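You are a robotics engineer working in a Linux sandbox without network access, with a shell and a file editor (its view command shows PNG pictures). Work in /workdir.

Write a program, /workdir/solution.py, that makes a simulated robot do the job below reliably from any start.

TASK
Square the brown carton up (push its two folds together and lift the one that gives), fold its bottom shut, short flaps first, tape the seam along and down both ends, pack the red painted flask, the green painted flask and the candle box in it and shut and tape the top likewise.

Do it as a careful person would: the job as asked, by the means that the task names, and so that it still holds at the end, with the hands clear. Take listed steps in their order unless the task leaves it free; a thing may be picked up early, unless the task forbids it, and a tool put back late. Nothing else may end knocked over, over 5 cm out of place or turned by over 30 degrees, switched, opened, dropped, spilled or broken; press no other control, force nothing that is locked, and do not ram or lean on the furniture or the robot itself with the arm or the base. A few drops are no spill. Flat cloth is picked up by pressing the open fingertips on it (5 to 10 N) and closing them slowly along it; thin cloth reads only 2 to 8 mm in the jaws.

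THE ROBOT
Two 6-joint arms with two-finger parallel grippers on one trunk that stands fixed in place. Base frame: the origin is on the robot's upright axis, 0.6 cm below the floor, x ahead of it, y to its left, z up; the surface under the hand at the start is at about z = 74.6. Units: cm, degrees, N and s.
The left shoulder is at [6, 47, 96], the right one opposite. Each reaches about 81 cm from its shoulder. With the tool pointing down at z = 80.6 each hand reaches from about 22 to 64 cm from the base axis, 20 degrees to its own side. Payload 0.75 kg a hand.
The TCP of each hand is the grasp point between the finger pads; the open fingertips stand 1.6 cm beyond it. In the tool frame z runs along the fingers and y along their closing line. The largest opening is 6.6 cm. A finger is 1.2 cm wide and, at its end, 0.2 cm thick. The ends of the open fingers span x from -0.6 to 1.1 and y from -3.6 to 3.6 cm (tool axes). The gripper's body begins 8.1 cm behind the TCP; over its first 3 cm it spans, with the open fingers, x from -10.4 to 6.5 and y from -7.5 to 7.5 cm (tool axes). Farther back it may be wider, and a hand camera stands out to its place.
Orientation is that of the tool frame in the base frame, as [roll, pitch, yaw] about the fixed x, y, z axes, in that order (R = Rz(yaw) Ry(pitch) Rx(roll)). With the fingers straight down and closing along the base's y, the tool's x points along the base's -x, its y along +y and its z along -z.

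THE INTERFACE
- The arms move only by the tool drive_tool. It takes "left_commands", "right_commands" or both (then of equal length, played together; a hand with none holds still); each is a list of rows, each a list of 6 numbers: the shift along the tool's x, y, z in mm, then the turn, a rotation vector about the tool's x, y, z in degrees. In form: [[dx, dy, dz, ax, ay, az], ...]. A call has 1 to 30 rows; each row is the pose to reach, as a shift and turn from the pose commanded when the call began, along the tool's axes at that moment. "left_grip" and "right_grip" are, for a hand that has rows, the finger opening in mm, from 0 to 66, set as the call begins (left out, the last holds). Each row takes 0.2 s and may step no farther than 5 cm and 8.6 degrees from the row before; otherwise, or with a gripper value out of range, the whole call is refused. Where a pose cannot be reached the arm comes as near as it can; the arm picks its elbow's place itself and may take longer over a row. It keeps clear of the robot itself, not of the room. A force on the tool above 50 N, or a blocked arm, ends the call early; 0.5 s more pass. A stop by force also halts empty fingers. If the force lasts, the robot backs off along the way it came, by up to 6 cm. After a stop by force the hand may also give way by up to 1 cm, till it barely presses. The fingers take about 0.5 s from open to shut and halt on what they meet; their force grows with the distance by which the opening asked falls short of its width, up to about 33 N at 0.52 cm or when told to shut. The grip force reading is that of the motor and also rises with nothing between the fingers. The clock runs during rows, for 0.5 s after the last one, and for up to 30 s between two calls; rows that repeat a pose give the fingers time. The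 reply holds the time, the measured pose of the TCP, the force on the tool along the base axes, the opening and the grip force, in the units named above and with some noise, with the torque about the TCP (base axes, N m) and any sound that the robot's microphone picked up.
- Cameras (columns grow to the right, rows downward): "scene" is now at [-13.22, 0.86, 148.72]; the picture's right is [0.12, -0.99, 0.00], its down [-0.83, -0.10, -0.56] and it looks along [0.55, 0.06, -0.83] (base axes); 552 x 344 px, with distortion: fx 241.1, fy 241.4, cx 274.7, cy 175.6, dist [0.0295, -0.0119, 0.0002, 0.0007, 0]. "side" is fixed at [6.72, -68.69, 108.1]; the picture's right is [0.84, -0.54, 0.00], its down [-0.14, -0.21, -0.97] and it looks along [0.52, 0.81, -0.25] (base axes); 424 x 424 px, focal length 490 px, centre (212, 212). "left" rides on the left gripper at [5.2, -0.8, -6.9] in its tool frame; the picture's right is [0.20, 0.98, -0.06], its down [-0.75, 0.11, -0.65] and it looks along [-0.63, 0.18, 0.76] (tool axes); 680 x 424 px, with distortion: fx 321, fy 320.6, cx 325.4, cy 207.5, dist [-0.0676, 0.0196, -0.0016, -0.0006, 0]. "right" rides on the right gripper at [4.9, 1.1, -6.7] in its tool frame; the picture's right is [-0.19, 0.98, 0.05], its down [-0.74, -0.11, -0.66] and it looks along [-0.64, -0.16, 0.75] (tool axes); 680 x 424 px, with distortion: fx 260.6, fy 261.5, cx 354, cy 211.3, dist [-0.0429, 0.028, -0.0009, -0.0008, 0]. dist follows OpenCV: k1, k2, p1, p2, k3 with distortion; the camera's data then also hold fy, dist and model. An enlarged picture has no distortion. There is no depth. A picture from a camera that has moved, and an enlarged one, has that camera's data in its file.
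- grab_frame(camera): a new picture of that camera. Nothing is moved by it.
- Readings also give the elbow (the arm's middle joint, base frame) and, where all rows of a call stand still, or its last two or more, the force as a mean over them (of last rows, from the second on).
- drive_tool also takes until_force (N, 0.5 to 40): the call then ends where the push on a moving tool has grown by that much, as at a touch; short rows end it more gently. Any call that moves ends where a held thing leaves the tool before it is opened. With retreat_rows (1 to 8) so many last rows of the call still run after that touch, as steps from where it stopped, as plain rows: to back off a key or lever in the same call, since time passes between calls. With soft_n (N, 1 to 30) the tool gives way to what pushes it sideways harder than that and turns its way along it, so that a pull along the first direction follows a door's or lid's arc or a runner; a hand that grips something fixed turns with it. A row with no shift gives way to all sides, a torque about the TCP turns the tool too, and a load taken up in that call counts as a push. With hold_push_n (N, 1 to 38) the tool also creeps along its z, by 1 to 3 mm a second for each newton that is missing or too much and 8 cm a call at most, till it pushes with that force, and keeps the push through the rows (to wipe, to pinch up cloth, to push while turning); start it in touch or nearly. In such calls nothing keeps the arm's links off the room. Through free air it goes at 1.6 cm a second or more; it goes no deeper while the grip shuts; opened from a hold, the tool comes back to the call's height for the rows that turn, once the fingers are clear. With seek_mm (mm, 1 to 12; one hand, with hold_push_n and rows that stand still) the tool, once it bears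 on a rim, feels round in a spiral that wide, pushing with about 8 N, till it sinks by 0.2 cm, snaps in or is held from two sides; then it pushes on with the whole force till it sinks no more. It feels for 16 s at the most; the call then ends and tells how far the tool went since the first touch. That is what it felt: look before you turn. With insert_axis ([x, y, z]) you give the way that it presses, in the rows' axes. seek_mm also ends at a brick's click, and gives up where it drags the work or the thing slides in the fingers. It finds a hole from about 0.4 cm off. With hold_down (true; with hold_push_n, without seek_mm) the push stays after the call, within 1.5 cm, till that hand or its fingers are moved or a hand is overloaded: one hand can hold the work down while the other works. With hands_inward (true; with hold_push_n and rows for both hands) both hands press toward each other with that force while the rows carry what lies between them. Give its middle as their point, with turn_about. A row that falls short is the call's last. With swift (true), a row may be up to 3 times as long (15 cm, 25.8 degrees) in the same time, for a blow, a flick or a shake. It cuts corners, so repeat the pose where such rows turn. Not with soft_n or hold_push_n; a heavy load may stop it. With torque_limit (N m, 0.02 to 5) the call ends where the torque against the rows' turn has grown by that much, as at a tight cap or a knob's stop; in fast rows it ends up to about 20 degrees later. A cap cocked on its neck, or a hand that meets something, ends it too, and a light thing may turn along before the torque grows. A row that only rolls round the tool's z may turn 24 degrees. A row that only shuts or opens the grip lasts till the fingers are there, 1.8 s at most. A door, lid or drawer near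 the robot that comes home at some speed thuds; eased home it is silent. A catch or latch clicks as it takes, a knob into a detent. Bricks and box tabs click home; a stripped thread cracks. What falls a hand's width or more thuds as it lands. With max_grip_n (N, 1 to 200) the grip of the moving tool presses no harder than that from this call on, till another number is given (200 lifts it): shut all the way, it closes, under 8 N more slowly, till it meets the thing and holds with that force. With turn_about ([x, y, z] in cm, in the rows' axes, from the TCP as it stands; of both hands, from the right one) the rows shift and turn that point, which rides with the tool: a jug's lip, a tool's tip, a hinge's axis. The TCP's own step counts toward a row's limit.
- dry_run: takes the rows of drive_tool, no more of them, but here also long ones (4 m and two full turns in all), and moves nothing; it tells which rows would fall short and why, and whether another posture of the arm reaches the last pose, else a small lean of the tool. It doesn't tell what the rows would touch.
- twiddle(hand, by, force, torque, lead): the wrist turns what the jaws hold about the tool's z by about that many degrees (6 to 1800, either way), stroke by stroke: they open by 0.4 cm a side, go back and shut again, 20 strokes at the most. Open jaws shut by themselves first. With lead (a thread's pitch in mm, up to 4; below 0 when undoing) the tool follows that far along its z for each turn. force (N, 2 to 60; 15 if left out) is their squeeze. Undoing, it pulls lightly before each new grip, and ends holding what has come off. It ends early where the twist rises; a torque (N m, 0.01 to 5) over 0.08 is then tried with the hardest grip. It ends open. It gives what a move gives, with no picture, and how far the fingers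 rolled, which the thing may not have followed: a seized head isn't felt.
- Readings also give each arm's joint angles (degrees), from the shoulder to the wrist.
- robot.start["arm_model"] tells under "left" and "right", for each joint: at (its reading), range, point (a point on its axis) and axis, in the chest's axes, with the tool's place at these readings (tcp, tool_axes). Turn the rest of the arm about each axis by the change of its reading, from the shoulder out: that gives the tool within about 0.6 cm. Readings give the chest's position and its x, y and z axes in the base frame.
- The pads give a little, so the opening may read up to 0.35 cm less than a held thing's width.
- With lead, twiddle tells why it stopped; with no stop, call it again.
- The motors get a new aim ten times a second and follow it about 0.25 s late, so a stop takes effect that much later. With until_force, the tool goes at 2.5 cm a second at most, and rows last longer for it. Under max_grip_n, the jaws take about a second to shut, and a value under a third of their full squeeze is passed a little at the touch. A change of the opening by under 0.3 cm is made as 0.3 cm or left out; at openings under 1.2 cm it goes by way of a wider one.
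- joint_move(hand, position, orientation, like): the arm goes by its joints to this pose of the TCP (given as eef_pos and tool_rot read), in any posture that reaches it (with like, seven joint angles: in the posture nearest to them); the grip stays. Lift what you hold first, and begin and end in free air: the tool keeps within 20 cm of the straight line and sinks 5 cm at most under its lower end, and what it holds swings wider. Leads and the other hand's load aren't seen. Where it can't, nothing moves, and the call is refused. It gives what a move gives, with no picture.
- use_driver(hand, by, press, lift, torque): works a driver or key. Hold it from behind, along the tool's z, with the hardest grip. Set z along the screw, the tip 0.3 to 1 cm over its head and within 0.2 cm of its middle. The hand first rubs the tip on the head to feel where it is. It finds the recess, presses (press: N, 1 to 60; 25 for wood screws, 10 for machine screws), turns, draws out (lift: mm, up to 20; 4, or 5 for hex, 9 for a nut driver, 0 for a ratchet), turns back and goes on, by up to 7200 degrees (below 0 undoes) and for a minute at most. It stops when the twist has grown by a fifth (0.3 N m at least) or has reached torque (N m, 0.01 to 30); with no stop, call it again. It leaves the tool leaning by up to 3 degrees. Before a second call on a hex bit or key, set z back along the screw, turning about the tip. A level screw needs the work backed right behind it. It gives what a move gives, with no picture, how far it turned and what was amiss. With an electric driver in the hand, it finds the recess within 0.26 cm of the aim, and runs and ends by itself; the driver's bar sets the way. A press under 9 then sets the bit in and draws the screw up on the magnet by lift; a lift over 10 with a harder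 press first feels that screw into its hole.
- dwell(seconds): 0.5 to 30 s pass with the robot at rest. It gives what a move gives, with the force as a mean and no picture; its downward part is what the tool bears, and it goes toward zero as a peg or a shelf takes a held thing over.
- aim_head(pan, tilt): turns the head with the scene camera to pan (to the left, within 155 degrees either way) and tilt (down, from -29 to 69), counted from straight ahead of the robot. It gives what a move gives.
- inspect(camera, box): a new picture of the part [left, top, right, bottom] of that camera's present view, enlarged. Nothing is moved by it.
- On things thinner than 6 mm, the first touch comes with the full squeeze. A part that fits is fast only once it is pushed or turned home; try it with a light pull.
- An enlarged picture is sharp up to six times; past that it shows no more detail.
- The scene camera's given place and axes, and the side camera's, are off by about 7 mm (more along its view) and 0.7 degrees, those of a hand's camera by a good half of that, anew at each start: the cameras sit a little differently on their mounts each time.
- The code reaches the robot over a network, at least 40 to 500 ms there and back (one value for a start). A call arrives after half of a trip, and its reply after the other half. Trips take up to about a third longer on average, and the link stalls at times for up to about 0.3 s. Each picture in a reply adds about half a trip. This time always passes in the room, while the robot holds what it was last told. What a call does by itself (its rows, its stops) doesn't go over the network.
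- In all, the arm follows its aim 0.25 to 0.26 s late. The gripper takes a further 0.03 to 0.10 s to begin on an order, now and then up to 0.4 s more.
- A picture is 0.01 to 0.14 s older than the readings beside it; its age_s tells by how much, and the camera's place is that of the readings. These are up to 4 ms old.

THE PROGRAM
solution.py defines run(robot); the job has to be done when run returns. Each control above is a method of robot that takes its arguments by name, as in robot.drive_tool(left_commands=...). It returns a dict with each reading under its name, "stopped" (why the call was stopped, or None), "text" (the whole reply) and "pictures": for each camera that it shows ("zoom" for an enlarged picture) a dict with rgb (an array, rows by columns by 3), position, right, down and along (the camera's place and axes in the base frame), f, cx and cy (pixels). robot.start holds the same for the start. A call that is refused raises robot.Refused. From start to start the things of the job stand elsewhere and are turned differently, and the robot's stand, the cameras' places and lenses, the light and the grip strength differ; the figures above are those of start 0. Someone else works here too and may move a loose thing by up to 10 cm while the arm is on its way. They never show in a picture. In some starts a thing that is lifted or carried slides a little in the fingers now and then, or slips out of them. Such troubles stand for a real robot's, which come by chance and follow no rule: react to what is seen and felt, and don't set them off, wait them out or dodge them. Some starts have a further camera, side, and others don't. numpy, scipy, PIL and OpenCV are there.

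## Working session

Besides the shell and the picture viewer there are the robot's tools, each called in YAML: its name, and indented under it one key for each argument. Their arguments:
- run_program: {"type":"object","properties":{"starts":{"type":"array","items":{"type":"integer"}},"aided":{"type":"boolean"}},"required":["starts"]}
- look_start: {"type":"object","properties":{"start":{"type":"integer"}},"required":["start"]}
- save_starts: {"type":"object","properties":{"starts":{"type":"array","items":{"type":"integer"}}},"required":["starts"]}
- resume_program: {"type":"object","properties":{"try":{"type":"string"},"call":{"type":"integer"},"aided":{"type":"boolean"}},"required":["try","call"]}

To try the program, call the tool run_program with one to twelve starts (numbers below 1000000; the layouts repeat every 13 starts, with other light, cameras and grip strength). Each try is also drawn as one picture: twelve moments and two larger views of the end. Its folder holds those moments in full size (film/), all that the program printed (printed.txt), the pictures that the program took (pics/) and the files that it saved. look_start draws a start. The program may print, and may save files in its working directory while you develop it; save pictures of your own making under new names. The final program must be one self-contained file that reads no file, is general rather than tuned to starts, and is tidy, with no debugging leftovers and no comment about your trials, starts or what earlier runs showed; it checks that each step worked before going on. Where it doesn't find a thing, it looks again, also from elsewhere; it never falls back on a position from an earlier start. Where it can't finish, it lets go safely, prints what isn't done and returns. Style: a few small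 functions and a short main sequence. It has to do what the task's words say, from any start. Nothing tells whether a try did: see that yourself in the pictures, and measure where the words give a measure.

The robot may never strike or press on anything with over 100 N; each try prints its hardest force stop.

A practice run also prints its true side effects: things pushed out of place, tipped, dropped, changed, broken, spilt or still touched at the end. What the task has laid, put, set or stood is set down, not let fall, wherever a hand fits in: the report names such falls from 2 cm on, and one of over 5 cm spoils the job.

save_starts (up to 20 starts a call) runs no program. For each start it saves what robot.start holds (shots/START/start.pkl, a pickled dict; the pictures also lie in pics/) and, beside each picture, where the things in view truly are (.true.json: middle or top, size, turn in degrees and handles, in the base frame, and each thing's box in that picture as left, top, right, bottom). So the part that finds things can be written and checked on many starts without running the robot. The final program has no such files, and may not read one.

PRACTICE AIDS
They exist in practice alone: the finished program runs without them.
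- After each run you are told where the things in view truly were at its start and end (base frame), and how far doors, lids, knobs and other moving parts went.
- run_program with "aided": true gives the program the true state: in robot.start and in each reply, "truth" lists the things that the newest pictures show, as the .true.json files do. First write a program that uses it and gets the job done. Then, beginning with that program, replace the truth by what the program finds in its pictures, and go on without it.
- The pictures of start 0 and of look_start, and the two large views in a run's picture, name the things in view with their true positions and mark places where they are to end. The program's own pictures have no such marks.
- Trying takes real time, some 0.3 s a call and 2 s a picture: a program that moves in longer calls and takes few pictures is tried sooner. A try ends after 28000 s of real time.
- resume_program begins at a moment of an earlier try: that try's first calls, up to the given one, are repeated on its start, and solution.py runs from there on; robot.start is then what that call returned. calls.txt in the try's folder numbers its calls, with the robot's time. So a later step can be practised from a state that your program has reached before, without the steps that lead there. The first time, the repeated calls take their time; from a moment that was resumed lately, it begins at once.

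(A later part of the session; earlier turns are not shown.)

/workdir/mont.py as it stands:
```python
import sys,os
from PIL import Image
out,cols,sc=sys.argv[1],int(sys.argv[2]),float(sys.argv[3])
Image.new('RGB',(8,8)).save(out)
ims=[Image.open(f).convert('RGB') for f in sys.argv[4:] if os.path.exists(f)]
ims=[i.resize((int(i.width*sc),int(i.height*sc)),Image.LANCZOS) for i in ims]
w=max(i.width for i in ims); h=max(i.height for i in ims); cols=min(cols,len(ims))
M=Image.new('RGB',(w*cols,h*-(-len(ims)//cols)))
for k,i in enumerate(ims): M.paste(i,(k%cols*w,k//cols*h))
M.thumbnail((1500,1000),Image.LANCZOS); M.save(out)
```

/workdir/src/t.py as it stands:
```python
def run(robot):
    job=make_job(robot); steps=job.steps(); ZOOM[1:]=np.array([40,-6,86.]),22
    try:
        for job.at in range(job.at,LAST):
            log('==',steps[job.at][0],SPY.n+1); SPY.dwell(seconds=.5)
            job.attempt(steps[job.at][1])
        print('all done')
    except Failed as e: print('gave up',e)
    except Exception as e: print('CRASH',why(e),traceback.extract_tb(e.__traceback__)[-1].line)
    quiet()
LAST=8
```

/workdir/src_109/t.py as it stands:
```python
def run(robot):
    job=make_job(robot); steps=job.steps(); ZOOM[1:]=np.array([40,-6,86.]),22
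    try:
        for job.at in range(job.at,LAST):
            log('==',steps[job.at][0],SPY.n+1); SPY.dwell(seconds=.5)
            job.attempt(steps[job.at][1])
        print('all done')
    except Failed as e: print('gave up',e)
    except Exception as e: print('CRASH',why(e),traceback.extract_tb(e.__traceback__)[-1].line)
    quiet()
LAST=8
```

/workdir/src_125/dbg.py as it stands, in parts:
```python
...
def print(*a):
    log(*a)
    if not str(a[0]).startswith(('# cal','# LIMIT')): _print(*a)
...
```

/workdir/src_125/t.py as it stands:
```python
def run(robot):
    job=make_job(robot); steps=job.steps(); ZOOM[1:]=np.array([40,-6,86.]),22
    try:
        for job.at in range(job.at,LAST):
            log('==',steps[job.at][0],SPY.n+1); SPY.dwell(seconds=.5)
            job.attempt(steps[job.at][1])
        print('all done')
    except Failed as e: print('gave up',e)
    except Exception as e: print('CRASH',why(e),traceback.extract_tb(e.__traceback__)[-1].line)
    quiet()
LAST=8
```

View /tmp/a.png

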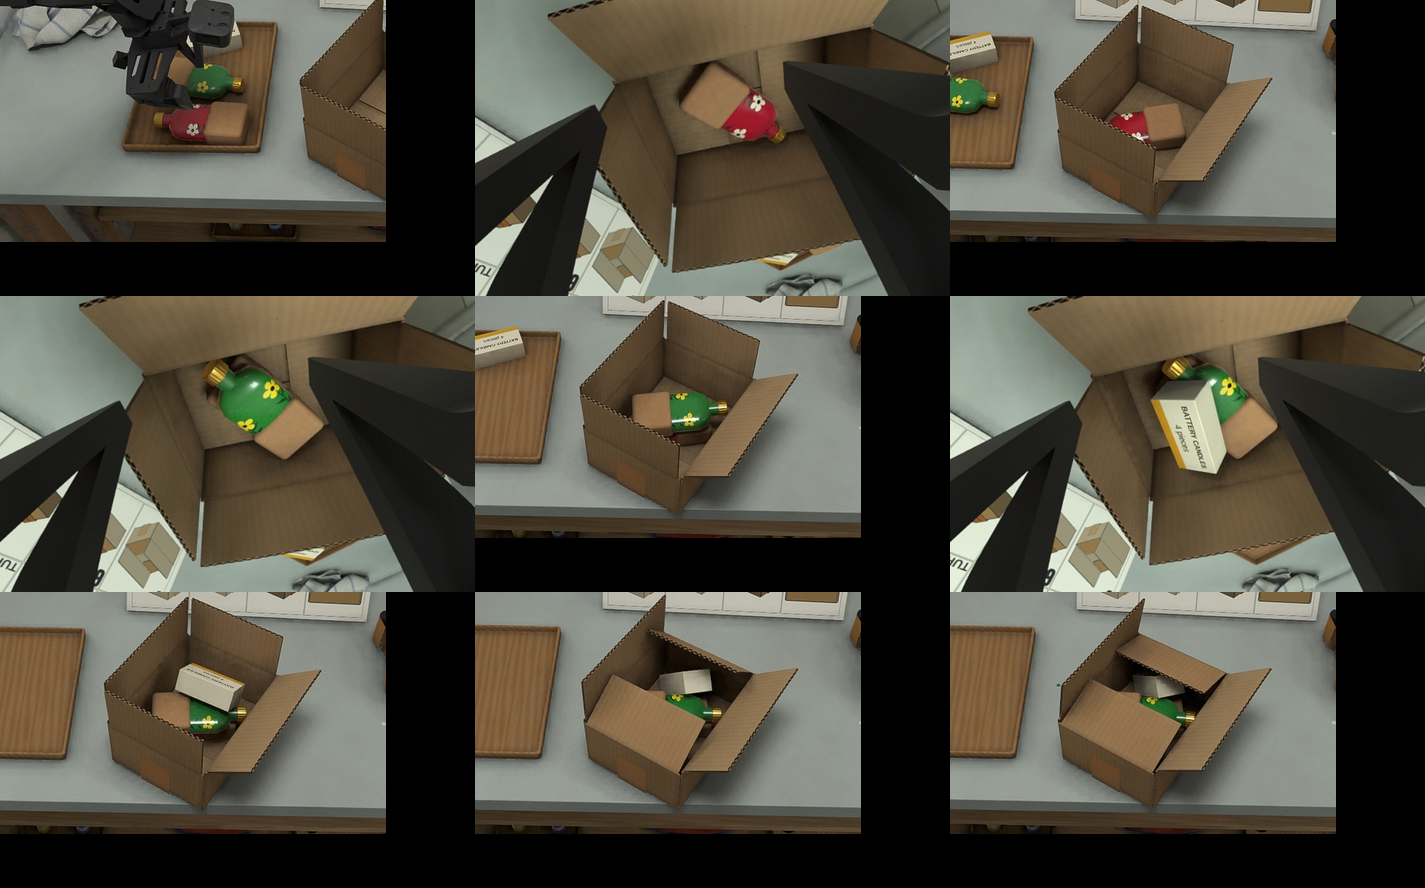

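```bash
cd /workdir && ./mk.sh src/t.py && cat src/dbg.py
```

```text
# ---- debugging
import pickle,os,json
np.set_printoptions(precision=2,suppress=True,linewidth=200)
def fm(v,n=1): return ','.join('-' if x is None else f'{x:.{n}f}' for x in v) if v is not None else 'None'
def dproject(pic,P):
    P=np.atleast_2d(P)-pic['position']; z=P@pic['along']
    return np.c_[pic['cx']+pic['f']*(P@pic['right'])/z,pic['cy']+pic['f']*(P@pic['down'])/z]
LIM=set(); MARGIN={}; BASE=0; STATE=None; STATES={}; KEEP={}
class Spy:
    def __init__(s,robot):
        s.snd=""; s.robot=robot; s.start=robot.start; s.Refused=robot.Refused; s.truth={}; s.pics={}; s.note(robot.start); s.arms=None; s.n=BASE; s.snd=''
    def note(s,r):
        for t in r.get('truth') or []: s.truth[t['name'].replace('brown carton ','')]=t
        s.pics.update(r.get('pictures',{}))
        if r.get('stopped'): log('  STOPPED',s.n,r['stopped'][:130])
        for l in r['text'].split('\n'):
            if l.startswith('heard'): s.snd=getattr(s,'snd','')+l[6:]
            elif not l.startswith(('time_s','left_','right_','chest','head pan','left joints','right joints')) and 'of its own' not in l and not l.startswith(('stopped in','stops so')) and l.strip() not in('','taken') and l not in LIM: LIM.add(l); print('  TXT',s.n,l.replace('approached as far as the arm can','')[:150])
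        return r
    def __getattr__(s,n):
        def f(**k):
            s.n+=1
            if n=='joint_move' and s.arms and abs(s.arms.read(k['hand'])+s.arms.arm[k['hand']].zero-s.arms.arm[k['hand']].goal).max()>.1: log('  jm',k['hand'],s.n,fm(s.arms.read(k['hand'])+s.arms.arm[k['hand']].zero-s.arms.arm[k['hand']].goal))
            r=s.note(getattr(s.robot,n)(**k))
            if s.arms:
                STATES[s.n]=pickle.dumps(({h:vars(a) for h,a in s.arms.arm.items()},keep()))
                pickle.dump(STATES,open('states.pkl','wb'))
            return r
        return f
    def zoom(s,cam,P,rad):
        if cam not in s.pics or cam in SIDE:
            try: s.grab_frame(camera=cam)
            except s.Refused: return s.zoom('scene',P,rad)
        pic=s.pics[cam]; u,v=dproject(pic,np.array(P,float))[0]; H,W=pic['rgb'].shape[:2]
        r=rad*pic['f']/((np.array(P)-pic['position'])@pic['along'])
        try: return s.inspect(camera=cam,box=[max(0,int(u-r*W/H)),max(0,int(v-r)),min(W,int(u+r*W/H)),min(H,int(v+r))])['pictures']['zoom']
        except s.Refused: pass
_drive=Arms.drive
def drive(self,rows,**k):
    for h,w in rows.items():
        Q=np.array([self.arm[h].goal]+[q for q,f in w])-self.arm[h].zero
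        m=np.minimum(Q-LOW,HIGH-Q); i=m.min(1).argmin()
        import traceback; st=[t for t in traceback.extract_stack() if t.filename.endswith('solution.py') or 'solution' in t.filename]
        if len(st)>1: key=(st[1].name,h); o=MARGIN.get(key,np.full(7,999.)); MARGIN[key]=np.minimum(o,np.r_[m.min(0),abs(Q[:,4]).min()])
        if m.min()<3 or abs(np.diff(Q,axis=0)).max()>25:
            if (st[1].name,h) not in LIM: LIM.add((st[1].name,h)); print('# LIMIT',h,fm(Q[i],0),'jump %.0f'%abs(np.diff(Q,axis=0)).max(),st[1].name,st[1].line[:60])
    return _drive(self,rows,**k)
Arms.drive=drive
ZOOM=['side',np.array([41,-3,88.]),22]
def dbg(tag,pic=True):
    s=SPY; a=s.arms
    if pic and ZOOM[0]:
        p=s.zoom(*ZOOM)
        if p: im=p['rgb'][...,::-1].copy(); cv2.putText(im,tag,(4,20),0,.7,(0,0,255),2); cv2.imwrite(f'd{s.n:04d}.jpg',im)
    t=s.truth; c=t.get('brown carton',{})
    parts=['C '+fm(c.get('centre'))+f" {c.get('yaw')} {c.get('tilt')}",'W'+fm([t.get('right wall',{}).get('now')],0),*[m[0]+fm([t.get(f'{n} {m} flap',{}).get('now') for n in('left','right','front','back')],0).replace('-0','0') for m in('bottom','top')],*[h[0]+fm(a.miss(h)) for h in SIDE],slip()]
    log(f'{tag} [{s.n}]',*[p for p in parts if p not in getattr(dbg,'last',[])],s.snd); s.snd=''; dbg.last=parts
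def real_force(h='right'):
    a=SPY.arms; arm=a.arm[h]; p=place(a.at(h),arm.point)-SHOULDER[h]
    return (inverse(h,arm.sent,arm.goal[4]<0)[0]-a.read(h)[0])*STIFF[0]/norm(p[:2])
def slip():
    a=SPY.arms; g=SPY.truth.get('red tape gun')
    if not(g and a.arm['right'].load>3): return ''
    M=inv(a.at('right')@inv(JOB.gun.grip))
    d=place(M,g['centre'])-place(M,g['handles'][0]); return 'slip '+fm(place(M,g['centre']))+f" {heading(d)-11.5:.0f} g{a.opening('right')}"
def true_carton():
    s=SPY; s.truth={k:v for k,v in s.truth.items() if 'wall' not in k and 'flap' not in k and k!='brown carton'}; s.grab_frame(camera='scene'); t=s.truth
    for f in('first.pkl','last.pkl')[os.path.exists('first.pkl'):]: pickle.dump(dict(s.arms.now,truth=list(t.values()),pictures=s.pics),open(f,'wb'))
    th=[t[n]['now'] if n!='back wall' else 180-t[n]['now'] for n in('left wall','right wall','back wall') if n in t]; th=th[0] if th else 90
    e=np.array([cosd(th),0,sind(th)]); r=10*X+.18*np.array([sind(th),0,-cosd(th)])
    W={'front':-7.5*e-.18*Z,'back':7.5*e+.18*Z,'right':r,'left':-r}; A=[];B=[]
    if 'brown carton' in t: A.append(W['front']); B.append(t['brown carton']['centre'])
    for n,w in W.items():
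        if n+' wall' in t: A.append(w); B.append(t[n+' wall']['centre'])
        for m,k in(('top',1),('bottom',-1)):
            if f'{n} {m} flap' in t: A.append(w+k*Y*(4.2 if n in('left','right') else 4.55)); B.append(t[f'{n} {m} flap']['pivot'])
    A=np.array(A); B=np.array(B); R=Rotation.align_vectors(B-B.mean(0),A-A.mean(0))[0].as_matrix()
    return pose(B.mean(0)-R@A.mean(0),R),th
def true_box():
    C,th=true_carton(); yaw=160+wrap(heading(C[:3,0])-160,180)
    return pose(C[:3,3]+4.55*Z,rot(Z,yaw))
def true_item(n):
    SPY.grab_frame(camera='scene'); t=[v for k,v in SPY.truth.items() if k.startswith(n)][0]
    return pose(t['centre'],rot(Z,t['yaw'])),t['size'][1]
def items_in(box):
    log('  items',*[f"{k[:3]} {fm(place(inv(box),v['centre']))} {wrap(v['yaw']-heading(box[:3,1]),180):.0f} {v['tilt']};" for k,v in SPY.truth.items() if 'flask' in k or 'candle' in k])
def begin(robot,zero=None):
    global SPY
    SPY=Spy(robot); arms=SPY.arms=Arms(SPY)
    if zero:
        for h in SIDE: arms.arm[h].zero=np.array(zero[h]); arms.restart(h)
    if STATE:
        a,k=pickle.loads(STATE); KEEP.update(k)
        for h in SIDE: vars(arms.arm[h]).update(a[h])
    else:
        for h in SIDE: arms.anchor(h)
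    return arms
DQ2={'left':[-.2,.4,-.5,1.8,-.8,-5.2],'right':[.1,.4,-.5,-.6,.8,1.9]}
SKIP=0
def quiet():
    SPY.aim_head(pan=150,tilt=-20)
    try:
        if not JOB.gun.arm.load and norm(SPY.arms.goal('right')[:3,3]-[32,-40,108])<1: SPY.arms.fly(right=pose([45,-62,122],rot(Z,-30)@rot(Y,-100)@DOWN@rot(Z,150)),step=4)
    except Exception: pass
SEEN=[]
def seen(name,view,shape,T,found,share):
    im=None
    for c,parts in shape(*found):
        if im is None: im=np.uint8(np.clip(view.rgb[...,::-1]*190,0,255)).copy()
        parts=[place(T,p) for p in parts]; w,n=outline(view,parts,4)
        for p in view.project(w@np.vstack(parts)): cv2.circle(im,tuple(np.int32(16*p.clip(-999,9999))),10,(255,255,0),-1,cv2.LINE_AA,4)
    cv2.imwrite(f'd{SPY.n:04d}s.jpg',im); pickle.dump(dict(view=dict(vars(view),rgb=np.float16(view.rgb)),T=T,name=name,found=found,truth=SPY.truth),open(f'v{SPY.n:04d}.pkl','wb'))
    log(f'# {name} [{SPY.n}] {fm(T[:3,3])} {heading(T[:3,0]):.0f} ({fm(found,0 if len(found)>1 else 2)}) s{share:.2f}')
def get_eyes(arms):
    eyes=Eyes(arms)
    if 'eyes' in KEEP: eyes.error=KEEP['eyes']
    KEEP['eyes']=eyes.error
    return eyes

JOB=None; _print=print
def log(*a):
    with open('log.txt','a') as f: _print(*a,file=f)
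def print(*a):
    log(*a)
    if not str(a[0]).startswith(('# cal','# LIMIT')): _print(*a)
def keep():
    return dict({k:v for k,v in vars(JOB).items() if k not in('arms','eyes','gun','troubles')},error=JOB.eyes.error,grip=JOB.gun.grip,width=JOB.gun.width,home=JOB.gun.home,taken=JOB.gun.taken) if JOB else {}
def make_job(robot):
    global SPY,JOB
    SPY=Spy(robot); an=Arms.anchor
    if STATE: Arms.anchor=lambda *a:0
    job=Job(SPY); Arms.anchor=an; job.at=0; job.tries=0
    if STATE:
        a,k=pickle.loads(STATE); job.eyes.error=k.pop('error'); job.gun.grip=k.pop('grip',None); h=k.pop('home',None); job.gun.home=pose() if h is None else h; job.gun.taken=k.pop('taken',h is not None); job.gun.width=k.pop('width',2.19); vars(job).update(k)
        for h in SIDE: vars(job.arms.arm[h]).update(a[h])
    JOB=job; SPY.arms=job.arms
    return job

def inhand():
    SPY.grab_frame(camera='left'); T=SPY.arms.at('left'); t=min([v for k,v in SPY.truth.items() if 'flask' in k or 'candle' in k],key=lambda v:norm(v['centre']-T[:3,3]))
    return f"in {fm(place(inv(T),t['centre']))} tilt {t['tilt']} low {t['foot_top_z'][0]-JOB.spot[2,3]:.1f}"
import traceback
def why(e): return f"{SPY.n} "+'>'.join(t.name for t in traceback.extract_tb(e.__traceback__)[1:6])+' '+str(e)[:70]
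def failed(e):
    print('FAILED',why(e)); dbg('failed'); failed.n=getattr(failed,'n',0)+1
    if failed.n>MAXFAIL: raise RuntimeError('too many')
FINE=0
def tray():
    SPY.zoom('scene',SPY.arms.goal('left')[:3,3],14); p=SPY.pics['zoom']; cv2.imwrite(f'd{SPY.n:04d}t.jpg',p['rgb'][...,::-1])
    parts=[f"{k[:1]} {fm(v['centre'])} {v['yaw']:.0f} t{v['tilt']};" for k,v in sorted(SPY.truth.items()) if 'flask' in k or 'candle' in k or 'tray' in k]
    log('  tray',SPY.n,*[p for p in parts if p not in getattr(tray,'last',[])],'miss',fm(SPY.arms.miss('left'))); tray.last=parts
def steps(arms,way):
    if FINE:
        for T in way: arms.move(left=T,step=.5,turn=3.); tray()
    else: arms.move(left=way,step=.5,turn=3.); tray()
def mark(t): log('==',t,SPY.n)
MAXFAIL=6
def survey_item(job,name):
    SPY.grab_frame(camera='scene'); t=[v for k,v in SPY.truth.items() if k.startswith(name[:3]) and 'gun' not in k][0]; c=np.array(t['centre']); V={}
    V['wide']=job.eyes.scene(job.on_table(46,24,2.2)[:3,3],18); V['near']=job.eyes.scene(c,8)
    job.arms.fly(left=view_poses('left',c+0*Z,1)); V['hand']=job.eyes.hand('left'); job.arms.park('left')
    pickle.dump(dict(V={k:dict(vars(v),rgb=np.float16(v.rgb)) for k,v in V.items()},t=t,name=name,table=job.spot[2,3]),open(f'i{SPY.n:04d}.pkl','wb')); log('item',name,t['centre'],t['yaw'],t['tilt'])
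def seen_all(name,views,shape,T,x,share,size):
    t=[v for k,v in SPY.truth.items() if k.startswith(name[:3]) and 'gun' not in k][0]; F=T@nudge(x)
    pickle.dump(dict(V={i:dict(vars(v),rgb=np.float16(v.rgb)) for i,v in enumerate(views)},t=t,name=name,T=T,size=size,table=JOB.spot[2,3]),open(f'j{SPY.n:04d}.pkl','wb'))
    log(f'# askew {name} [{SPY.n}] flat',fm(T[:3,3]-t['centre']),'3d',fm(F[:3,3]-t['centre']),f'{wrap(heading(F[:3,0])-t["yaw"]):.0f} rot',fm(x[3:5],0),'true',t['tilt'],fm(share,1))
```

run_program:
  starts: [125,134]
  aided: true

```text
start 125: the program ran to its end; ended at 1297 s after 592 calls; force stops 0; side effects: none; picture: runs/126_start125/film.png
truly, at the start (base frame, cm): brown carton middle [47.0, -7.4, 74.0], turned -95.0 degrees; red painted flask middle [42.3, 24.7, 76.0], turned 86.0 degrees; brown carton inside top [43.0, -7.0, 81.7], turned -95.0 degrees; green painted flask middle [50.5, 26.2, 76.0], turned -99.0 degrees; candle box middle [59.6, 25.7, 75.9], turned 111.0 degrees; order tray middle [51.3, 25.8, 74.7], turned -90.0 degrees; brown carton left bottom flap middle [39.2, -4.2, 74.7], turned to 0.0 degrees (shut 90.0, open 0.0); brown carton front bottom flap middle [38.6, -6.7, 74.0], turned to 0.0 degrees (shut 90.0, open 0.0); brown carton back bottom flap middle [37.4, -21.6, 74.9], turned to 0.0 degrees (shut 90.0, open 0.0); brown carton left wall middle [47.2, -4.9, 74.7], turned to 2.0 degrees (shut 90.0, open 0.0); brown carton back wall middle [45.7, -22.3, 74.9], turned to 178.0 degrees (shut 90.0, open 0.0); brown carton left top flap middle [55.2, -5.6, 74.7], turned to 0.0 degrees (shut 90.0, open 0.0); brown carton front top flap middle [55.3, -8.1, 74.0], turned to 0.0 degrees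 (shut 90.0, open 0.0); brown carton back top flap middle [54.1, -23.0, 74.9], turned to 0.0 degrees (shut 90.0, open 0.0); checked cloth middle [66.7, 50.1, 75.9], its own corners [[73.4, 50.1, 76.9], [72.6, 42.5, 74.0], [73.1, 44.5, 76.7], [62.0, 60.7, 73.9]], 22% lying open; red tape gun middle [49.1, -42.2, 76.8], turned 50.0 degrees
truly, at the end (base frame, cm): brown carton middle [46.5, 3.3, 78.6], turned -35.0 degrees; red painted flask middle [47.4, -7.0, 76.2], turned 50.0 degrees; brown carton inside top [42.1, -3.0, 74.6], turned -35.0 degrees; green painted flask middle [41.4, -2.4, 76.1], turned -128.0 degrees; candle box middle [44.0, -4.0, 79.4], turned 51.0 degrees; order tray middle [50.9, 25.8, 74.7], turned -91.0 degrees
truly, parts that move: brown carton left bottom flap turns from 90 (shut) to 0 (open) degrees: 0 at the start, 0 to 94.8 on the way, 89.7 at the end; brown carton front bottom flap turns from 90 (shut) to 0 (open) degrees: 0 at the start, 0 to 90.5 on the way, 90 at the end; brown carton back bottom flap turns from 90 (shut) to 0 (open) degrees: 0 at the start, -9.4 to 90.3 on the way, 90 at the end; brown carton left wall turns from 90 (shut) to 0 (open) degrees: 2 at the start, 2 to 135 on the way, 90.5 at the end; brown carton back wall turns from 90 (shut) to 0 (open) degrees: 178 at the start, 45 to 178 on the way, 89.5 at the end; brown carton left top flap turns from 90 (shut) to 0 (open) degrees: 0 at the start, -2.6 to 107.4 on the way, 90 at the end; brown carton front top flap turns from 90 (shut) to 0 (open) degrees: 0 at the start, -3.1 to 90.5 on the way, 90.3 at the end; brown carton back top flap turns from 90 (shut) to 0 (open) degrees: 0 at the start, -97.2 to 90.3 on the way, 90.3 at the end
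FAILED 223 shut>tape>roll the tape did not stick
all done

start 134: the program ran to its end; ended at 1867 s after 751 calls; force stops 0; side effects: none; picture: runs/126_start134/film.png
truly, at the start (base frame, cm): brown carton middle [39.0, -6.2, 73.9], turned -105.0 degrees; red painted flask middle [34.0, 25.3, 75.7], turned 82.0 degrees; brown carton inside top [35.1, -5.2, 81.6], turned -105.0 degrees; green painted flask middle [41.3, 22.8, 75.7], turned -95.0 degrees; candle box middle [48.1, 21.1, 75.9], turned 86.0 degrees; order tray middle [41.4, 21.7, 74.6], turned -103.0 degrees; brown carton left bottom flap middle [31.9, -1.7, 74.6], turned to 0.0 degrees (shut 90.0, open 0.0); brown carton front bottom flap middle [30.9, -4.1, 73.9], turned to 0.0 degrees (shut 90.0, open 0.0); brown carton left wall middle [39.6, -3.8, 74.6], turned to 2.0 degrees (shut 90.0, open 0.0); brown carton back bottom flap middle [27.0, -18.6, 74.8], turned to 0.0 degrees (shut 90.0, open 0.0); brown carton back wall middle [35.2, -20.7, 74.8], turned to 178.0 degrees (shut 90.0, open 0.0); brown carton left top flap middle [47.3, -5.8, 74.6], turned to 0.0 degrees (shut 90.0, open 0.0); brown carton front top flap middle [47.1, -8.3, 73.9], turned to 0.0 degrees (shut 90.0, open 0.0); checked cloth middle [58.3, 49.1, 75.8], its own corners [[65.0, 49.1, 76.8], [64.2, 41.5, 73.9], [64.7, 43.5, 76.6], [53.6, 59.7, 73.8]], 22% lying open; brown carton back top flap middle [43.3, -22.8, 74.8], turned to 0.0 degrees (shut 90.0, open 0.0)
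truly, at the end (base frame, cm): brown carton middle [45.0, 2.4, 78.5], turned -37.0 degrees; red painted flask middle [34.5, -0.4, 75.9], turned 60.0 degrees; brown carton inside top [40.4, -3.8, 74.5], turned -37.0 degrees; green painted flask middle [41.2, -4.8, 75.8], turned -127.0 degrees; candle box middle [38.6, -2.8, 78.9], turned -122.0 degrees; order tray middle [39.3, 22.5, 74.6], turned -102.0 degrees; checked cloth middle [58.3, 49.1, 75.8], its own corners [[65.0, 49.1, 76.8], [64.2, 41.5, 73.9], [64.7, 43.5, 76.6], [53.6, 59.7, 73.8]], 22% lying open
truly, parts that move: brown carton left bottom flap turns from 90 (shut) to 0 (open) degrees: 0 at the start, 0 to 96.2 on the way, 89.7 at the end; brown carton front bottom flap turns from 90 (shut) to 0 (open) degrees: 0 at the start, -1.7 to 90.5 on the way, 90 at the end; brown carton left wall turns from 90 (shut) to 0 (open) degrees: 2 at the start, 2 to 135 on the way, 87.9 at the end; brown carton back bottom flap turns from 90 (shut) to 0 (open) degrees: 0 at the start, -10.7 to 90.3 on the way, 90 at the end; brown carton back wall turns from 90 (shut) to 0 (open) degrees: 178 at the start, 45 to 178 on the way, 92.1 at the end; brown carton left top flap turns from 90 (shut) to 0 (open) degrees: 0 at the start, 0 to 95.2 on the way, 90 at the end; brown carton front top flap turns from 90 (shut) to 0 (open) degrees: 0 at the start, -100 to 90.3 on the way, 90.3 at the end; brown carton back top flap turns from 90 (shut) to 0 (open) degrees: 0 at the start, -1.7 to 90.5 on the way, 90.3 at the end
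# another strip 0 0 2 False
FAILED 399 pack>pick>pick_item>move>drive stopped in row 7 (left hand): the held thing left the tool; the comman
# another strip 1 0 2 True
all done
```

```bash
cd /workdir && cat rg.sh; grep -n "" runs/126_start125/log.txt | sed -n '/== tape/,/== turn/p' | head -70 | cut -c1-170; echo; grep -h "items" runs/11[0-9]*/log.txt runs/12*/log.txt runs/10*/log.txt | grep -o "red -\?[0-9]\.[0-9],[^;]*" | sort -u | awk '{print $2,$3,$4}' | tr '\n' '|'
```

```text
#!/bin/bash
# rg.sh run from to [width]: log lines between two call numbers
python3 - "$@" <<'P'
import sys,glob,re
n=0;a,b=int(sys.argv[2]),int(sys.argv[3]);w=int((sys.argv+['150'])[4])
for l in open(glob.glob(f'/workdir/runs/{sys.argv[1]}*/log.txt')[0]):
    m=re.search(r'\[(\d+)\]|^(?:FAILED|  STOPPED|  tray) (\d+)',l)
    if m: n=int(m[1] or m[2])
    if a<=n<=b: print(re.sub(r'(?<![\d])0\.','.',l.rstrip()).replace('.0 90','')[:w])
P
33:== tape 169
34:# tape gun [171] 48.5,-42.0,77.0 49 () s0.94
35:# confirm -0.0,0.0 0.98
36:# gun -0.3,-0.0,0.2,0.0,0.3,0.0 0.00,0.07 [180] 56.8,-15.4,109.3 40 () s0.07
37:  p 183 z-4 felt 0.0 miss 3.9,-0.5,0.2 F 0.7 slip -0.4,1.0,-3.8 6 g2.23 G32.0 
38:roll -12,-0,-8 0 felt False miss 3.9,-0.5,0.2 F 0.7 [183] t0,0,1,0 l-0.2,-0.2,-0.0 r-2.9,2.7,0.2 slip -0.4,1.0,-3.8 6 g2.23 
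39:# gun 0.0,-0.0,0.5,0.0,1.0,0.0 0.00,0.08 [185] 57.8,-15.6,100.3 136 () s0.08
40:  p 187 z-4 felt 0.0 miss 5.0,-0.7,0.3 F 0.1 slip -0.4,1.1,-3.8 7 g2.23 G31.6 
41:roll -12,-0,-8 0 felt False miss 5.0,-0.7,0.3 F 0.1 [187] t0,0,2,0 l-0.1,-0.1,-0.0 r-3.7,3.4,0.3 slip -0.4,1.1,-3.8 7 g2.23 
42:# gun -0.1,-0.0,0.4,0.0,1.7,0.0 0.00,0.06 [189] 57.6,-15.6,100.2 130 () s0.06
43:  p 191 z-4 felt 0.0 miss 4.3,-0.8,0.5 F -0.1 slip -0.5,1.0,-3.8 6 g2.22 G32.5 
44:roll -12,-0,-8 1.3 felt False miss 4.3,-0.8,0.5 F -0.1 [191] l-0.1,-0.1,-0.1 r-3.1,3.1,0.5 slip -0.5,1.0,-3.8 6 g2.22 
45:# gun -0.2,-0.0,0.3,0.0,1.0,0.0 0.00,0.05 [193] 57.6,-15.8,100.2 136 () s0.05
46:  p 195 z-4 felt -0.0 miss 4.1,-1.2,1.2 F 0.1 slip -0.4,1.0,-3.8 6 g2.22 G31.8 
47:roll -12,-0,-8 -1.3 felt False miss 4.1,-1.2,1.2 F 0.1 [195] t0,0,2,-1 l-0.0,-0.0,-0.0 r-2.7,3.3,1.2 slip -0.4,1.0,-3.8 6 g2.22 
48:# gun 0.1,-0.0,0.4,0.0,1.2,0.0 0.00,0.05 [197] 57.8,-15.7,100.2 133 () s0.05
49:# gun -0.0,-0.0,0.4,0.0,0.6,0.0 0.00,0.10 [200] 54.9,-13.8,105.7 143 () s0.10
50:roll -6,1,-15 0 felt False miss 0.0,0.5,-1.7 F 0.3 [204] l-0.0,-0.0,-0.1 r-0.3,-0.4,-1.7 
51:# gun -0.0,-0.0,0.4,0.0,1.3,0.0 0.00,0.07 [206] 55.1,-14.0,106.3 139 () s0.07
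52:roll -6,1,-15 0 felt False miss -0.3,1.0,-2.1 F 0.5 [209] r-0.3,-0.9,-2.1 
53:# gun -0.1,-0.0,0.2,0.0,1.1,0.0 0.00,0.06 [211] 55.0,-14.0,106.3 140 () s0.06
54:roll -6,1,-15 1.3 felt False miss -0.2,0.5,-1.7 F 0.3 [215] t0,0,2,0 l-0.1,-0.1,-0.1 r-0.1,-0.6,-1.7 slip -0.4,0.9,-3.8 6 g2.22 
55:# gun -0.2,-0.0,0.2,0.0,-0.3,-0.0 0.00,0.07 [217] 54.9,-14.3,106.3 144 () s0.07
56:roll -6,1,-15 -1.3 felt False miss 0.1,0.6,-1.9 F 0.2 [221] t0,0,1,0 l-0.1,-0.2,-0.0 r-0.5,-0.5,-1.9 slip -0.4,1.0,-3.7 6 g2.22 
57:# gun -0.2,-0.0,0.4,0.0,0.8,0.0 0.00,0.09 [223] 55.1,-13.9,106.0 140 () s0.09
58:FAILED 223 shut>tape>roll the tape did not stick
59:failed [224] C 45.3,1.5,86.0 145.0 90 r0.2,0.1,0.2 slip -0.5,1.0,-3.9 6 g2.22 
60:# box [240] 40.6,-4.9,90.8 146 (90,51,52,87) s0.83
61:long 1 flat [246] C 45.2,1.3,86.0 146.0 90 W90 b90,90,90,52 t0,0,-1,2 l-0.3,-0.2,-0.2 r-0.2,-0.1,0.3  
62:both flat [251] C 45.1,1.2,86.0 146.0 90 b90,90,90,90 t0,0,-2,3 l-0.3,-0.3,-0.2 r0.0,0.1,0.2 
63:straddle [257] C 45.4,1.5,86.0 146.0 90 t0,0,2,0 l-0.1,-0.2,-0.0 r-0.0,0.1,0.1 
64:# box [261] 40.8,-4.7,90.8 146 (91,90,90,90) s0.98
65:== tape 261
66:# tape gun [263] 49.7,-42.0,77.0 45 () s0.87
67:# confirm -0.0,0.0 0.96
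68:# gun -0.3,0.0,-0.3,0.1,-0.2,-0.1 0.93,0.74 [272] 56.4,-15.6,109.6 17 () s0.93
69:  p 275 z-4 felt 0.0 miss 0.7,-0.1,-0.1 F 4.4 slip 0.4,0.8,-0.3 -0 g2.19 G32.3  rip
70:  p 276 z-4 felt -0.7 miss -0.0,0.0,0.2 F 6.0 slip 0.5,0.9,-0.3 0 g2.19 G32.1  rip
71:  p 277 z-0 felt -0.7 miss 0.1,0.1,0.0 F 5.3 slip 0.4,0.8,-0.4 0 g2.19 G32.2  rip rip
72:roll -12,-0,-8 0 felt 0.7,0.0,0.0 miss 0.1,0.1,0.0 F 5.3 [277] l-0.3,-0.3,-0.0 r-0.1,-0.0,0.0 slip 0.4,0.8,-0.4 0 g2.19  rip rip
73:# gun -0.0,0.0,-0.0,0.1,-0.2,-0.1 1.00,0.71 [280] 55.0,-14.1,106.1 146 () s1.00
74:roll -6,1,-15 0 felt 0.0,0.0,0.1 miss 0.1,-0.1,0.0 F 1.2 [283] l-0.2,-0.2,-0.0 r-0.1,0.1,0.0 slip 0.2,0.8,-0.4 -1 g2.17  rip rip
75:roll -3,1,-15 0 felt 0.0,0.0,0.0 miss -0.0,0.0,-0.0 F 1.2 [284] r-0.0,-0.0,-0.0  rip
76:roll 0,1,-15 0 felt 0.0,0.0,0.0 miss -0.1,0.1,-0.0 F 1.4 [285] r0.0,-0.2,-0.0 slip 0.1,0.7,-0.4 -1 g2.17  rip
77:roll 3,1,-15 0 felt 0.0,0.0,-0.0 miss -0.1,0.2,-0.1 F 1.1 [291] t0,0,1,0 l-0.0,-0.0,0.4 r-0.1,-0.2,-0.1 slip 0.2,0.7,-0.5 -1 g2.17  rip rip
78:roll 6,1,-15 0 felt 0.0,0.0,-0.1 miss -0.0,0.0,-0.0 F 1.0 [292] l-0.1,-0.0,0.4 r0.0,-0.0,-0.0 slip 0.2,0.7,-0.4 -1 g2.17  rip, rip
79:roll 9,1,-15 0 felt 0.0,0.0,-0.2 miss -0.1,0.0,-0.1 F 1.5 [293] r0.1,-0.1,-0.1 slip 0.1,0.7,-0.5 -1 g2.17  rip
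80:corner [298] C 45.3,1.5,86.0 145.0 90 l-0.1,-0.0,0.5 r0.2,-0.1,0.3 slip 0.8,0.3,-0.6 -1 g2.17 
81:  p 302 z-2 felt 0.0 miss 0.4,0.0,-0.1 F -6.2 slip 0.9,0.2,-0.6 -2 g2.17 G32.3  rip
82:  p 303 z-2 felt 0.4 miss -0.0,-0.0,0.2 F -4.7 slip 0.8,0.3,-0.6 -2 g2.17 G32.1  rip
83:  p 304 z-5 felt 0.4 miss -0.1,0.2,0.4 F -5.6 slip 0.8,0.3,-0.5 -2 g2.17 G32.1  rip rip
84:roll 12,-5,60 0 felt 0.3,-0.0,0.0 miss -0.1,0.2,0.4 F -5.6 [304] C 45.4,1.6,86.0 145.0 90 W91 t0,0,2,0 l0.1,0.1,-0.0 r-0.0,-0.2,0.4 slip 0.8,0.3,-0.5 -2 g2.17  rip rip
85:cut [310] C 45.3,1.5,86.0 145.0 90 t0,0,1,0 l-0.2,-0.1,0.2 r0.0,0.1,0.5 slip 0.8,0.6,-0.6 -2 g2.17  snap
86:# box [320] 40.7,-4.7,90.8 145 (90,90,89,90) s0.89
87:# tape .66,.65,.69,.67,.68,.69,.70,.71,.70,.71 [324] 40.7,-4.7,90.8 145 (90,90,90,90) s0.00
88:# tape .57,.53,.53 [324] 40.7,-4.7,90.8 145 (90,90,90,90) s0.00
89:# tape .27,.14,.11 [324] 40.7,-4.7,90.8 145 (90,90,90,90) s0.00
90:== turn it over 325
176:== tape 527
177:# tape gun [529] 49.1,-42.0,77.0 48 () s0.93
178:# confirm -0.0,0.0 0.98
179:# gun -0.3,0.0,-0.0,0.1,4.3,-0.1 0.86,0.65 [538] 57.8,-13.5,102.0 50 () s0.86
180:  p 541 z-4 felt 0.0 miss 0.3,-0.2,-0.2 F 4.6 slip 0.9,0.7,-0.4 -1 g2.17 G31.8  rip
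181:  p 542 z-0 felt -0.3 miss 0.0,0.0,-0.3 F 5.3 slip 0.9,0.7,-0.5 -0 g2.17 G31.8  rip snap, rip, rip
182:roll -12,-0,-8 0 felt 0.3,-0.0,0.0 miss 0.0,0.0,-0.3 F 5.3 [542] r-0.0,0.0,-0.3 slip 0.9,0.7,-0.5 -0 g2.17  rip snap, rip, rip
183:# gun -0.4,0.0,0.2,0.1,2.3,-0.1 1.00,0.70 [545] 55.8,-12.1,98.3 135 () s1.00
184:roll -6,1,-15 0 felt 0.0,0.0,0.1 miss -0.0,-0.1,-0.1 F 1.2 [548] l-0.6,-0.4,0.0 r0.1,0.0,-0.1 slip 0.3,0.7,-0.3 -1 g2.17  rip rip
185:roll -3,1,-15 0 felt 0.0,0.0,0.1 miss -0.1,0.1,-0.0 F 1.3 [549] r-0.0,-0.1,-0.0 slip 0.3,0.7,-0.4 -1 g2.17  rip
186:roll 0,1,-15 0 felt 0.0,0.0,0.0 miss 0.1,0.1,-0.1 F 1.0 [550] r-0.1,-0.1,-0.1 slip 0.2,0.7,-0.4 -1 g2.17  rip
187:roll 3,1,-15 0 felt 0.0,0.0,-0.0 miss 0.3,0.0,-0.0 F 0.9 [556] l-0.3,0.2,0.4 r-0.3,0.2,-0.0 slip 0.1,0.8,-0.4 -1 g2.17  rip rip

-5.1,-0.4,-7.1 11 0|-5.1,-0.5,-7.0 12 0|-5.2,-0.4,-7.0 12 0|-5.2,-0.4,-7.1 11 0|-5.2,-0.5,-7.0 12 0|-5.3,-0.3,-7.0 11 0|-5.3,-0.4,-7.0 11 0|-5.3,-0.4,-7.0 12 0|-5.3,0.1,-7.1 7 0|-5.5,0.7,-7.0 3 0|-5.6,0.2,-7.1 8 0|-5.7,0.5,-7.1 6 0|-5.7,0.6,-7.0 4 0|-5.8,0.3,-7.1 7 0|-5.8,0.3,-7.1 9 0|-5.8,0.5,-7.1 4 5|-5.8,0.7,-7.0 4 0|-5.9,-0.7,-7.1 6 0|-5.9,-0.8,-7.1 6 0|-5.9,0.2,-7.0 7 0|-5.9,0.3,-7.0 7 0|-5.9,0.7,-7.0 4 0|-6.0,-0.7,-7.1 6 0|-6.0,-0.7,-7.1 7 0|-6.0,-0.7,-7.1 8 0|-6.0,0.3,-7.0 7 0|-6.0,0.3,-7.1 9 0|-6.0,0.4,-7.1 7 0|-6.0,0.5,-7.1 -0 0|-6.0,0.8,-6.8 -3 0|-6.1,0.3,-7.0 7 0|-6.1,0.3,-7.1 9 0|-6.1,0.4,-7.1 7 0|-6.1,0.5,-7.1 -0 0|-6.2,-0.6,-7.0 -0 0|-6.2,-0.7,-7.1 8 0|-6.2,0.5,-7.1 -0 0|-6.2,0.5,-7.1 0 0|-6.4,-0.0,-7.0 5 0|-6.4,-0.4,-7.0 -3 0|-6.4,-0.6,-7.0 -0 0|-6.5,-0.3,-7.1 3 0|-6.5,-0.6,-7.0 -0 0|-6.5,0.1,-7.0 5 0|-6.5,0.7,-6.8 -4 0|-6.5,0.8,-6.8 -2 0|-6.6,-0.6,-7.0 0 0|-6.6,0.0,-7.0 5 0|-6.6,0.7,-6.8 -2 0|-6.6,0.7,-6.8 -3 0|-6.7,-0.0,-7.1 2 0|-6.7,0.0,-7.0 5 0|-6.8,0.4,-7.0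 4 0|-6.9,-0.3,-7.1 3 0|-6.9,-0.3,-7.1 4 0|-6.9,-0.4,-7.0 -2 0|-6.9,-0.5,-7.2 3 4|-6.9,0.1,-7.1 -4 0|-6.9,0.3,-7.0 4 0|-7.1,-0.4,-7.0 1 0|-7.1,0.2,-7.1 -4 0|-7.1,0.2,-7.1 -5 0|-7.1,0.3,-7.0 4 0|-7.1,0.3,-7.0 5 0|-7.2,-0.4,-7.0 2 0|-7.2,0.2,-7.1 -4 0|7.6,-25.8,-7.2 16 0|8.5,-25.5,-7.2 19 0|
```

```bash
cd /workdir && R=runs/126_start125; python3 mont.py /tmp/a.png 3 0.8 $R/d0171s.jpg $R/d0180s.jpg $R/d0272s.jpg; ./rg.sh 126_start134 170 440 140 | grep -v "^# gun\|^# box\|^roll -\?[0369],1" | head -90
```

```text
== tape 173
# tape gun [175] 43.1,-42.9,76.6 -43 () s.93
# confirm -10.6,5.1 .16
  p 186 z-4 felt .0 miss .4,-.0,.1 F 4.9 slip -.2,-.1,1.1 1 g2.26 G19.5  rip
  p 187 z-0 felt .0 miss .8,.0,.1 F 4.6 slip -.3,-.0,1.0 3 g2.29 G20.0  rip
roll -12,-0,-8 0 felt .0,.0,.0 miss .8,.0,.1 F 4.6 [187] C 44.9,1.5,85.9 144 l-.3,-.2,.1 r-.7,.5,.1 slip -.3,-.0,1.0 3 g2.29  rip
corner [208] C 44.8,1.3,85.9 144 l-.2,-.0,.1 r-.1,-.0,.3 slip -.2,-.2,.5 0 g2.22
  p 212 z-2 felt .0 miss -.3,.0,.0 F -5.1 slip -.3,-.1,.6 1 g2.22 G20.2  rip
  p 213 z-5 felt -.3 miss .1,-.0,.6 F -6.1 slip -.2,-.2,.6 0 g2.22 G19.9  rip rip, rip
roll 12,-5,60 0 felt -.1,.0,.0 miss .1,-.0,.6 F -6.1 [213] C 44.8,1.2,85.9 144 t0,0,0,1 l.1,.0,.2 r-.1,.1,.6 slip -.2,-.2,.6 0 g2.22  rip ri
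cut [219] l-.3,-.2,.1 r.0,.2,.0 slip .1,-.2,.6 -1 g2.18  snap
# tape .58,.58,.59,.59,.59,.59,.59,.58,.62,.60 [233] 40.5,-4.3,90.4 145 (90,90,90,90) s.00
# tape .32,.27,.27 [233] 40.5,-4.3,90.4 145 (90,90,90,90) s.00
# tape -.01,-.01,.18 [233] 40.5,-4.3,90.4 145 (90,90,90,90) s.00
# another strip 0 0 2 False
spun [240] C 46.4,-8.8,85.9 60 t0,0,1,0 l-.4,-.5,.1 r.4,-.2,.1
spun [249] C 37.1,-12.1,85.9 -26 t0,0,0,0 l-.4,-.4,-.1 r.9,-.5,.1
spun [257] C 35.9,-11.3,86.0 -36 l.1,-.2,-.0 r.0,-.4,-.3
== tape 265
# tape gun [267] 43.3,-43.0,76.6 -40 () s.98
# confirm -11.3,5.0 .12
  p 278 z-4 felt .0 miss .4,-.1,.2 F 5.1 slip -.3,-.1,1.1 0 g2.22 G19.8  rip
  p 279 z-4 felt -.4 miss .4,-.1,.3 F 5.3 slip -.3,-.0,1.1 2 g2.26 G20.3  rip rip
  p 280 z-0 felt -.4 miss .8,.0,.1 F 4.8 slip -.4,.0,1.0 4 g2.29 G19.8  rip rip rip
roll -12,-0,-8 0 felt .4,-.0,.0 miss .8,.0,.1 F 4.8 [280] C 35.9,-11.1,85.9 -37 l.0,-.0,.1 r-.7,.4,.1 slip -.4,.0,1.0 4 g2.29  rip rip rip
corner [301] r.1,.1,.3 slip -.2,-.2,.6 1 g2.22
  p 305 z-2 felt .0 miss .1,-.1,-.0 F -5.7 slip -.3,-.2,.6 0 g2.26 G20.2  rip
  p 306 z-5 felt .0 miss .1,.0,.5 F -6.0 slip -.2,-.2,.6 1 g2.26 G20.5  rip rip
roll 12,-5,60 0 felt .0,.0,.0 miss .1,.0,.5 F -6.0 [306] l.1,-.0,.2 r-.1,.0,.5 slip -.2,-.2,.6 1 g2.26  rip rip
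cut [312] l-.2,.0,.2 r.2,.2,.2 slip -.2,-.2,.7 -0 g2.26  snap
# tape .61,.59,.59,.58,.58,.60,.58,.59,.60,.60 [326] 41.1,-4.6,90.4 145 (90,90,90,90) s.00
# tape .30,.29,.26 [326] 41.1,-4.6,90.4 145 (90,90,90,90) s.00
# tape .34,.22,.14 [326] 41.1,-4.6,90.4 145 (90,90,90,90) s.00
== turn it over 327
# tape .61,.58,.59,.59,.59,.59,.59,.60,.61,.60 [330] 41.1,-4.6,90.4 145 (90,90,90,90) s.00
# LIMIT left 29,67,52,73,82,-119 jump 3 attempt return step()
lift [337] C 35.8,-10.2,94.0 -39.0 96 t0,0,0,1 l-.4,.0,-1.1 r-.2,.7,.9
down [341] C 35.5,-9.2,78.8 142.0 91 l.2,-.1,-.0 r-1.0,1.4,.8
# tape .02,.00,.03,-.02,-.01,-.01,.11,.12,.13,.11 [348] 40.9,-2.5,90.4 145 (90,90,90,90) s.00
== pack the red flask 349
splayed [359] C 36.5,-9.5,78.5 144 t0,0,-100,-1 l.1,-.2,-.2 r-.2,.2,-.3
== pick 365
# inside [367] 41.2,-2.6,82.9 145 (90,-51,0,0) s.00
  items red 21.8,-18.8,-7.2 27 0; gre 14.4,-20.9,-7.2 30 0; can 7.8,-23.4,-7.0 31 0;
# area 0 0 0
# red flask [370] 33.6,25.5,75.9 83 (.03) s.54
# green flask [372] 41.0,23.2,75.9 -92 (.02) s.67
# candle box [374] 47.9,21.6,75.7 87 (.06) s1.00
# gaps 1.4,7.3
# neck 2.0 1.2586703982275793
  tray 379 c 48.0,21.1,75.9 86 t0; g 41.3,22.7,75.7 -95 t0; o 41.4,21.7,74.6 -103 t0; r 32.2,25.1,75.9 81 t0; miss -.2,.1,-.4
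# red flask [384] 31.8,25.2,75.9 81 (.03) s.51
# green flask [386] 41.0,23.1,75.9 -93 (.02) s.68
# candle box [388] 47.9,21.6,75.7 87 (.06) s.99
# gaps 3.1,8.9
# confirm -.1,-.0 .49
  tray 394 c 47.9,21.1,75.9 86 t0; g 41.1,22.8,75.7 -95 t0; o 41.3,21.8,74.6 -103 t0; r 31.5,25.0,75.7 83 t0; miss -.1,-.1,-.1
# first grip 5.4
# grip 5.44
  STOPPED 399 stopped in row 7 (left hand): the held thing left the tool; the commanded pose is now the measured one
FAILED 399 pack>pick>pick_item>move>drive stopped in row 7 (left hand): the held thing left the tool; the comman
failed [400] t0,0,-53,-1 l.0,-.4,.1 r-.3,-.1,.1
# LIMIT right 14,-10,69,0,124,14 jump 3 attempt self.retreat(hands)
== pick 409
# inside [411] 41.2,-2.6,82.9 145 (90,-51,0,0) s.00
  items red 24.0,-17.0,-7.2 26 0; gre 15.2,-20.7,-7.2 31 0; can 8.8,-23.1,-7.0 31 0;
# area 0 0 0
# red flask [414] 30.8,25.3,75.9 81 (.03) s.52
# green flask [416] 40.1,23.5,75.9 -92 (.02) s.66
# candle box [418] 47.1,22.0,75.7 88 (.06) s.99
# gaps 3.3,9.0
# confirm -.1,-.0 .44
  tray 424 c 47.1,21.5,75.9 86 t0; g 40.4,23.1,75.7 -94 t0; o 40.3,22.1,74.6 -103 t0; r 30.4,25.1,75.7 84 t0; miss -.1,-.0,.0
# first grip 5.4
# grip 5.48
lifted 5.48 in 1.7,-.4,1.0 tilt 1 low 5.6 [431] l-.1,-.2,.0 r-.1,-.2,.1
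  tray 432 c 46.6,21.7,75.9 87 t0; g 39.8,23.3,75.7 -94 t0; o 39.5,22.4,74.6 -102 t0; r 30.0,24.8,80.8 85 t1; miss -.1,-.2,.0
above in 1.0,.0,1.2 tilt 46 low 20.6 [437] l.1,-.2,.5
half in [439] l.2,-.1,.5
```

View /tmp/a.png

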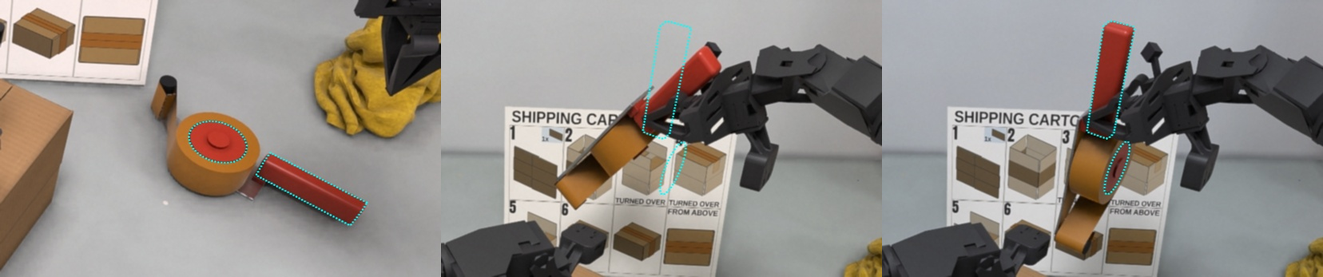

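```bash
cd /workdir && grep -h "^# gun" runs/1[0-2]*/log.txt runs/9*/log.txt | grep -o "s[01]\.[0-9]" | sort | uniq -c; grep -c "^# gun.* s0\.[012]" runs/1[0-2]*/log.txt runs/9*/log.txt | grep -v ":0"; cat > solution.py <<'E'
def run(robot):
    print([l for l in robot.start['text'].split('\n') if l.startswith(('left_eef','left_grip','left_ft','heard'))])
    r=robot.grab_frame(camera='left')
    print([(t['centre'],t['yaw'],t['tilt']) for t in r['truth'] if 'red p' in t['name']])
    robot.inspect(camera='scene',box=[230,110,340,210])
    robot.aim_head(pan=150,tilt=-20)
E
```

```text
      9 s0.0
      3 s0.1
      3 s0.6
      6 s0.7
     10 s0.8
     22 s0.9
     36 s1.0
runs/126_start125/log.txt:10
runs/126_start134/log.txt:2grep: runs/9*/log.txt: No such file or directory
grep: runs/9*/log.txt: No such file or directory
```

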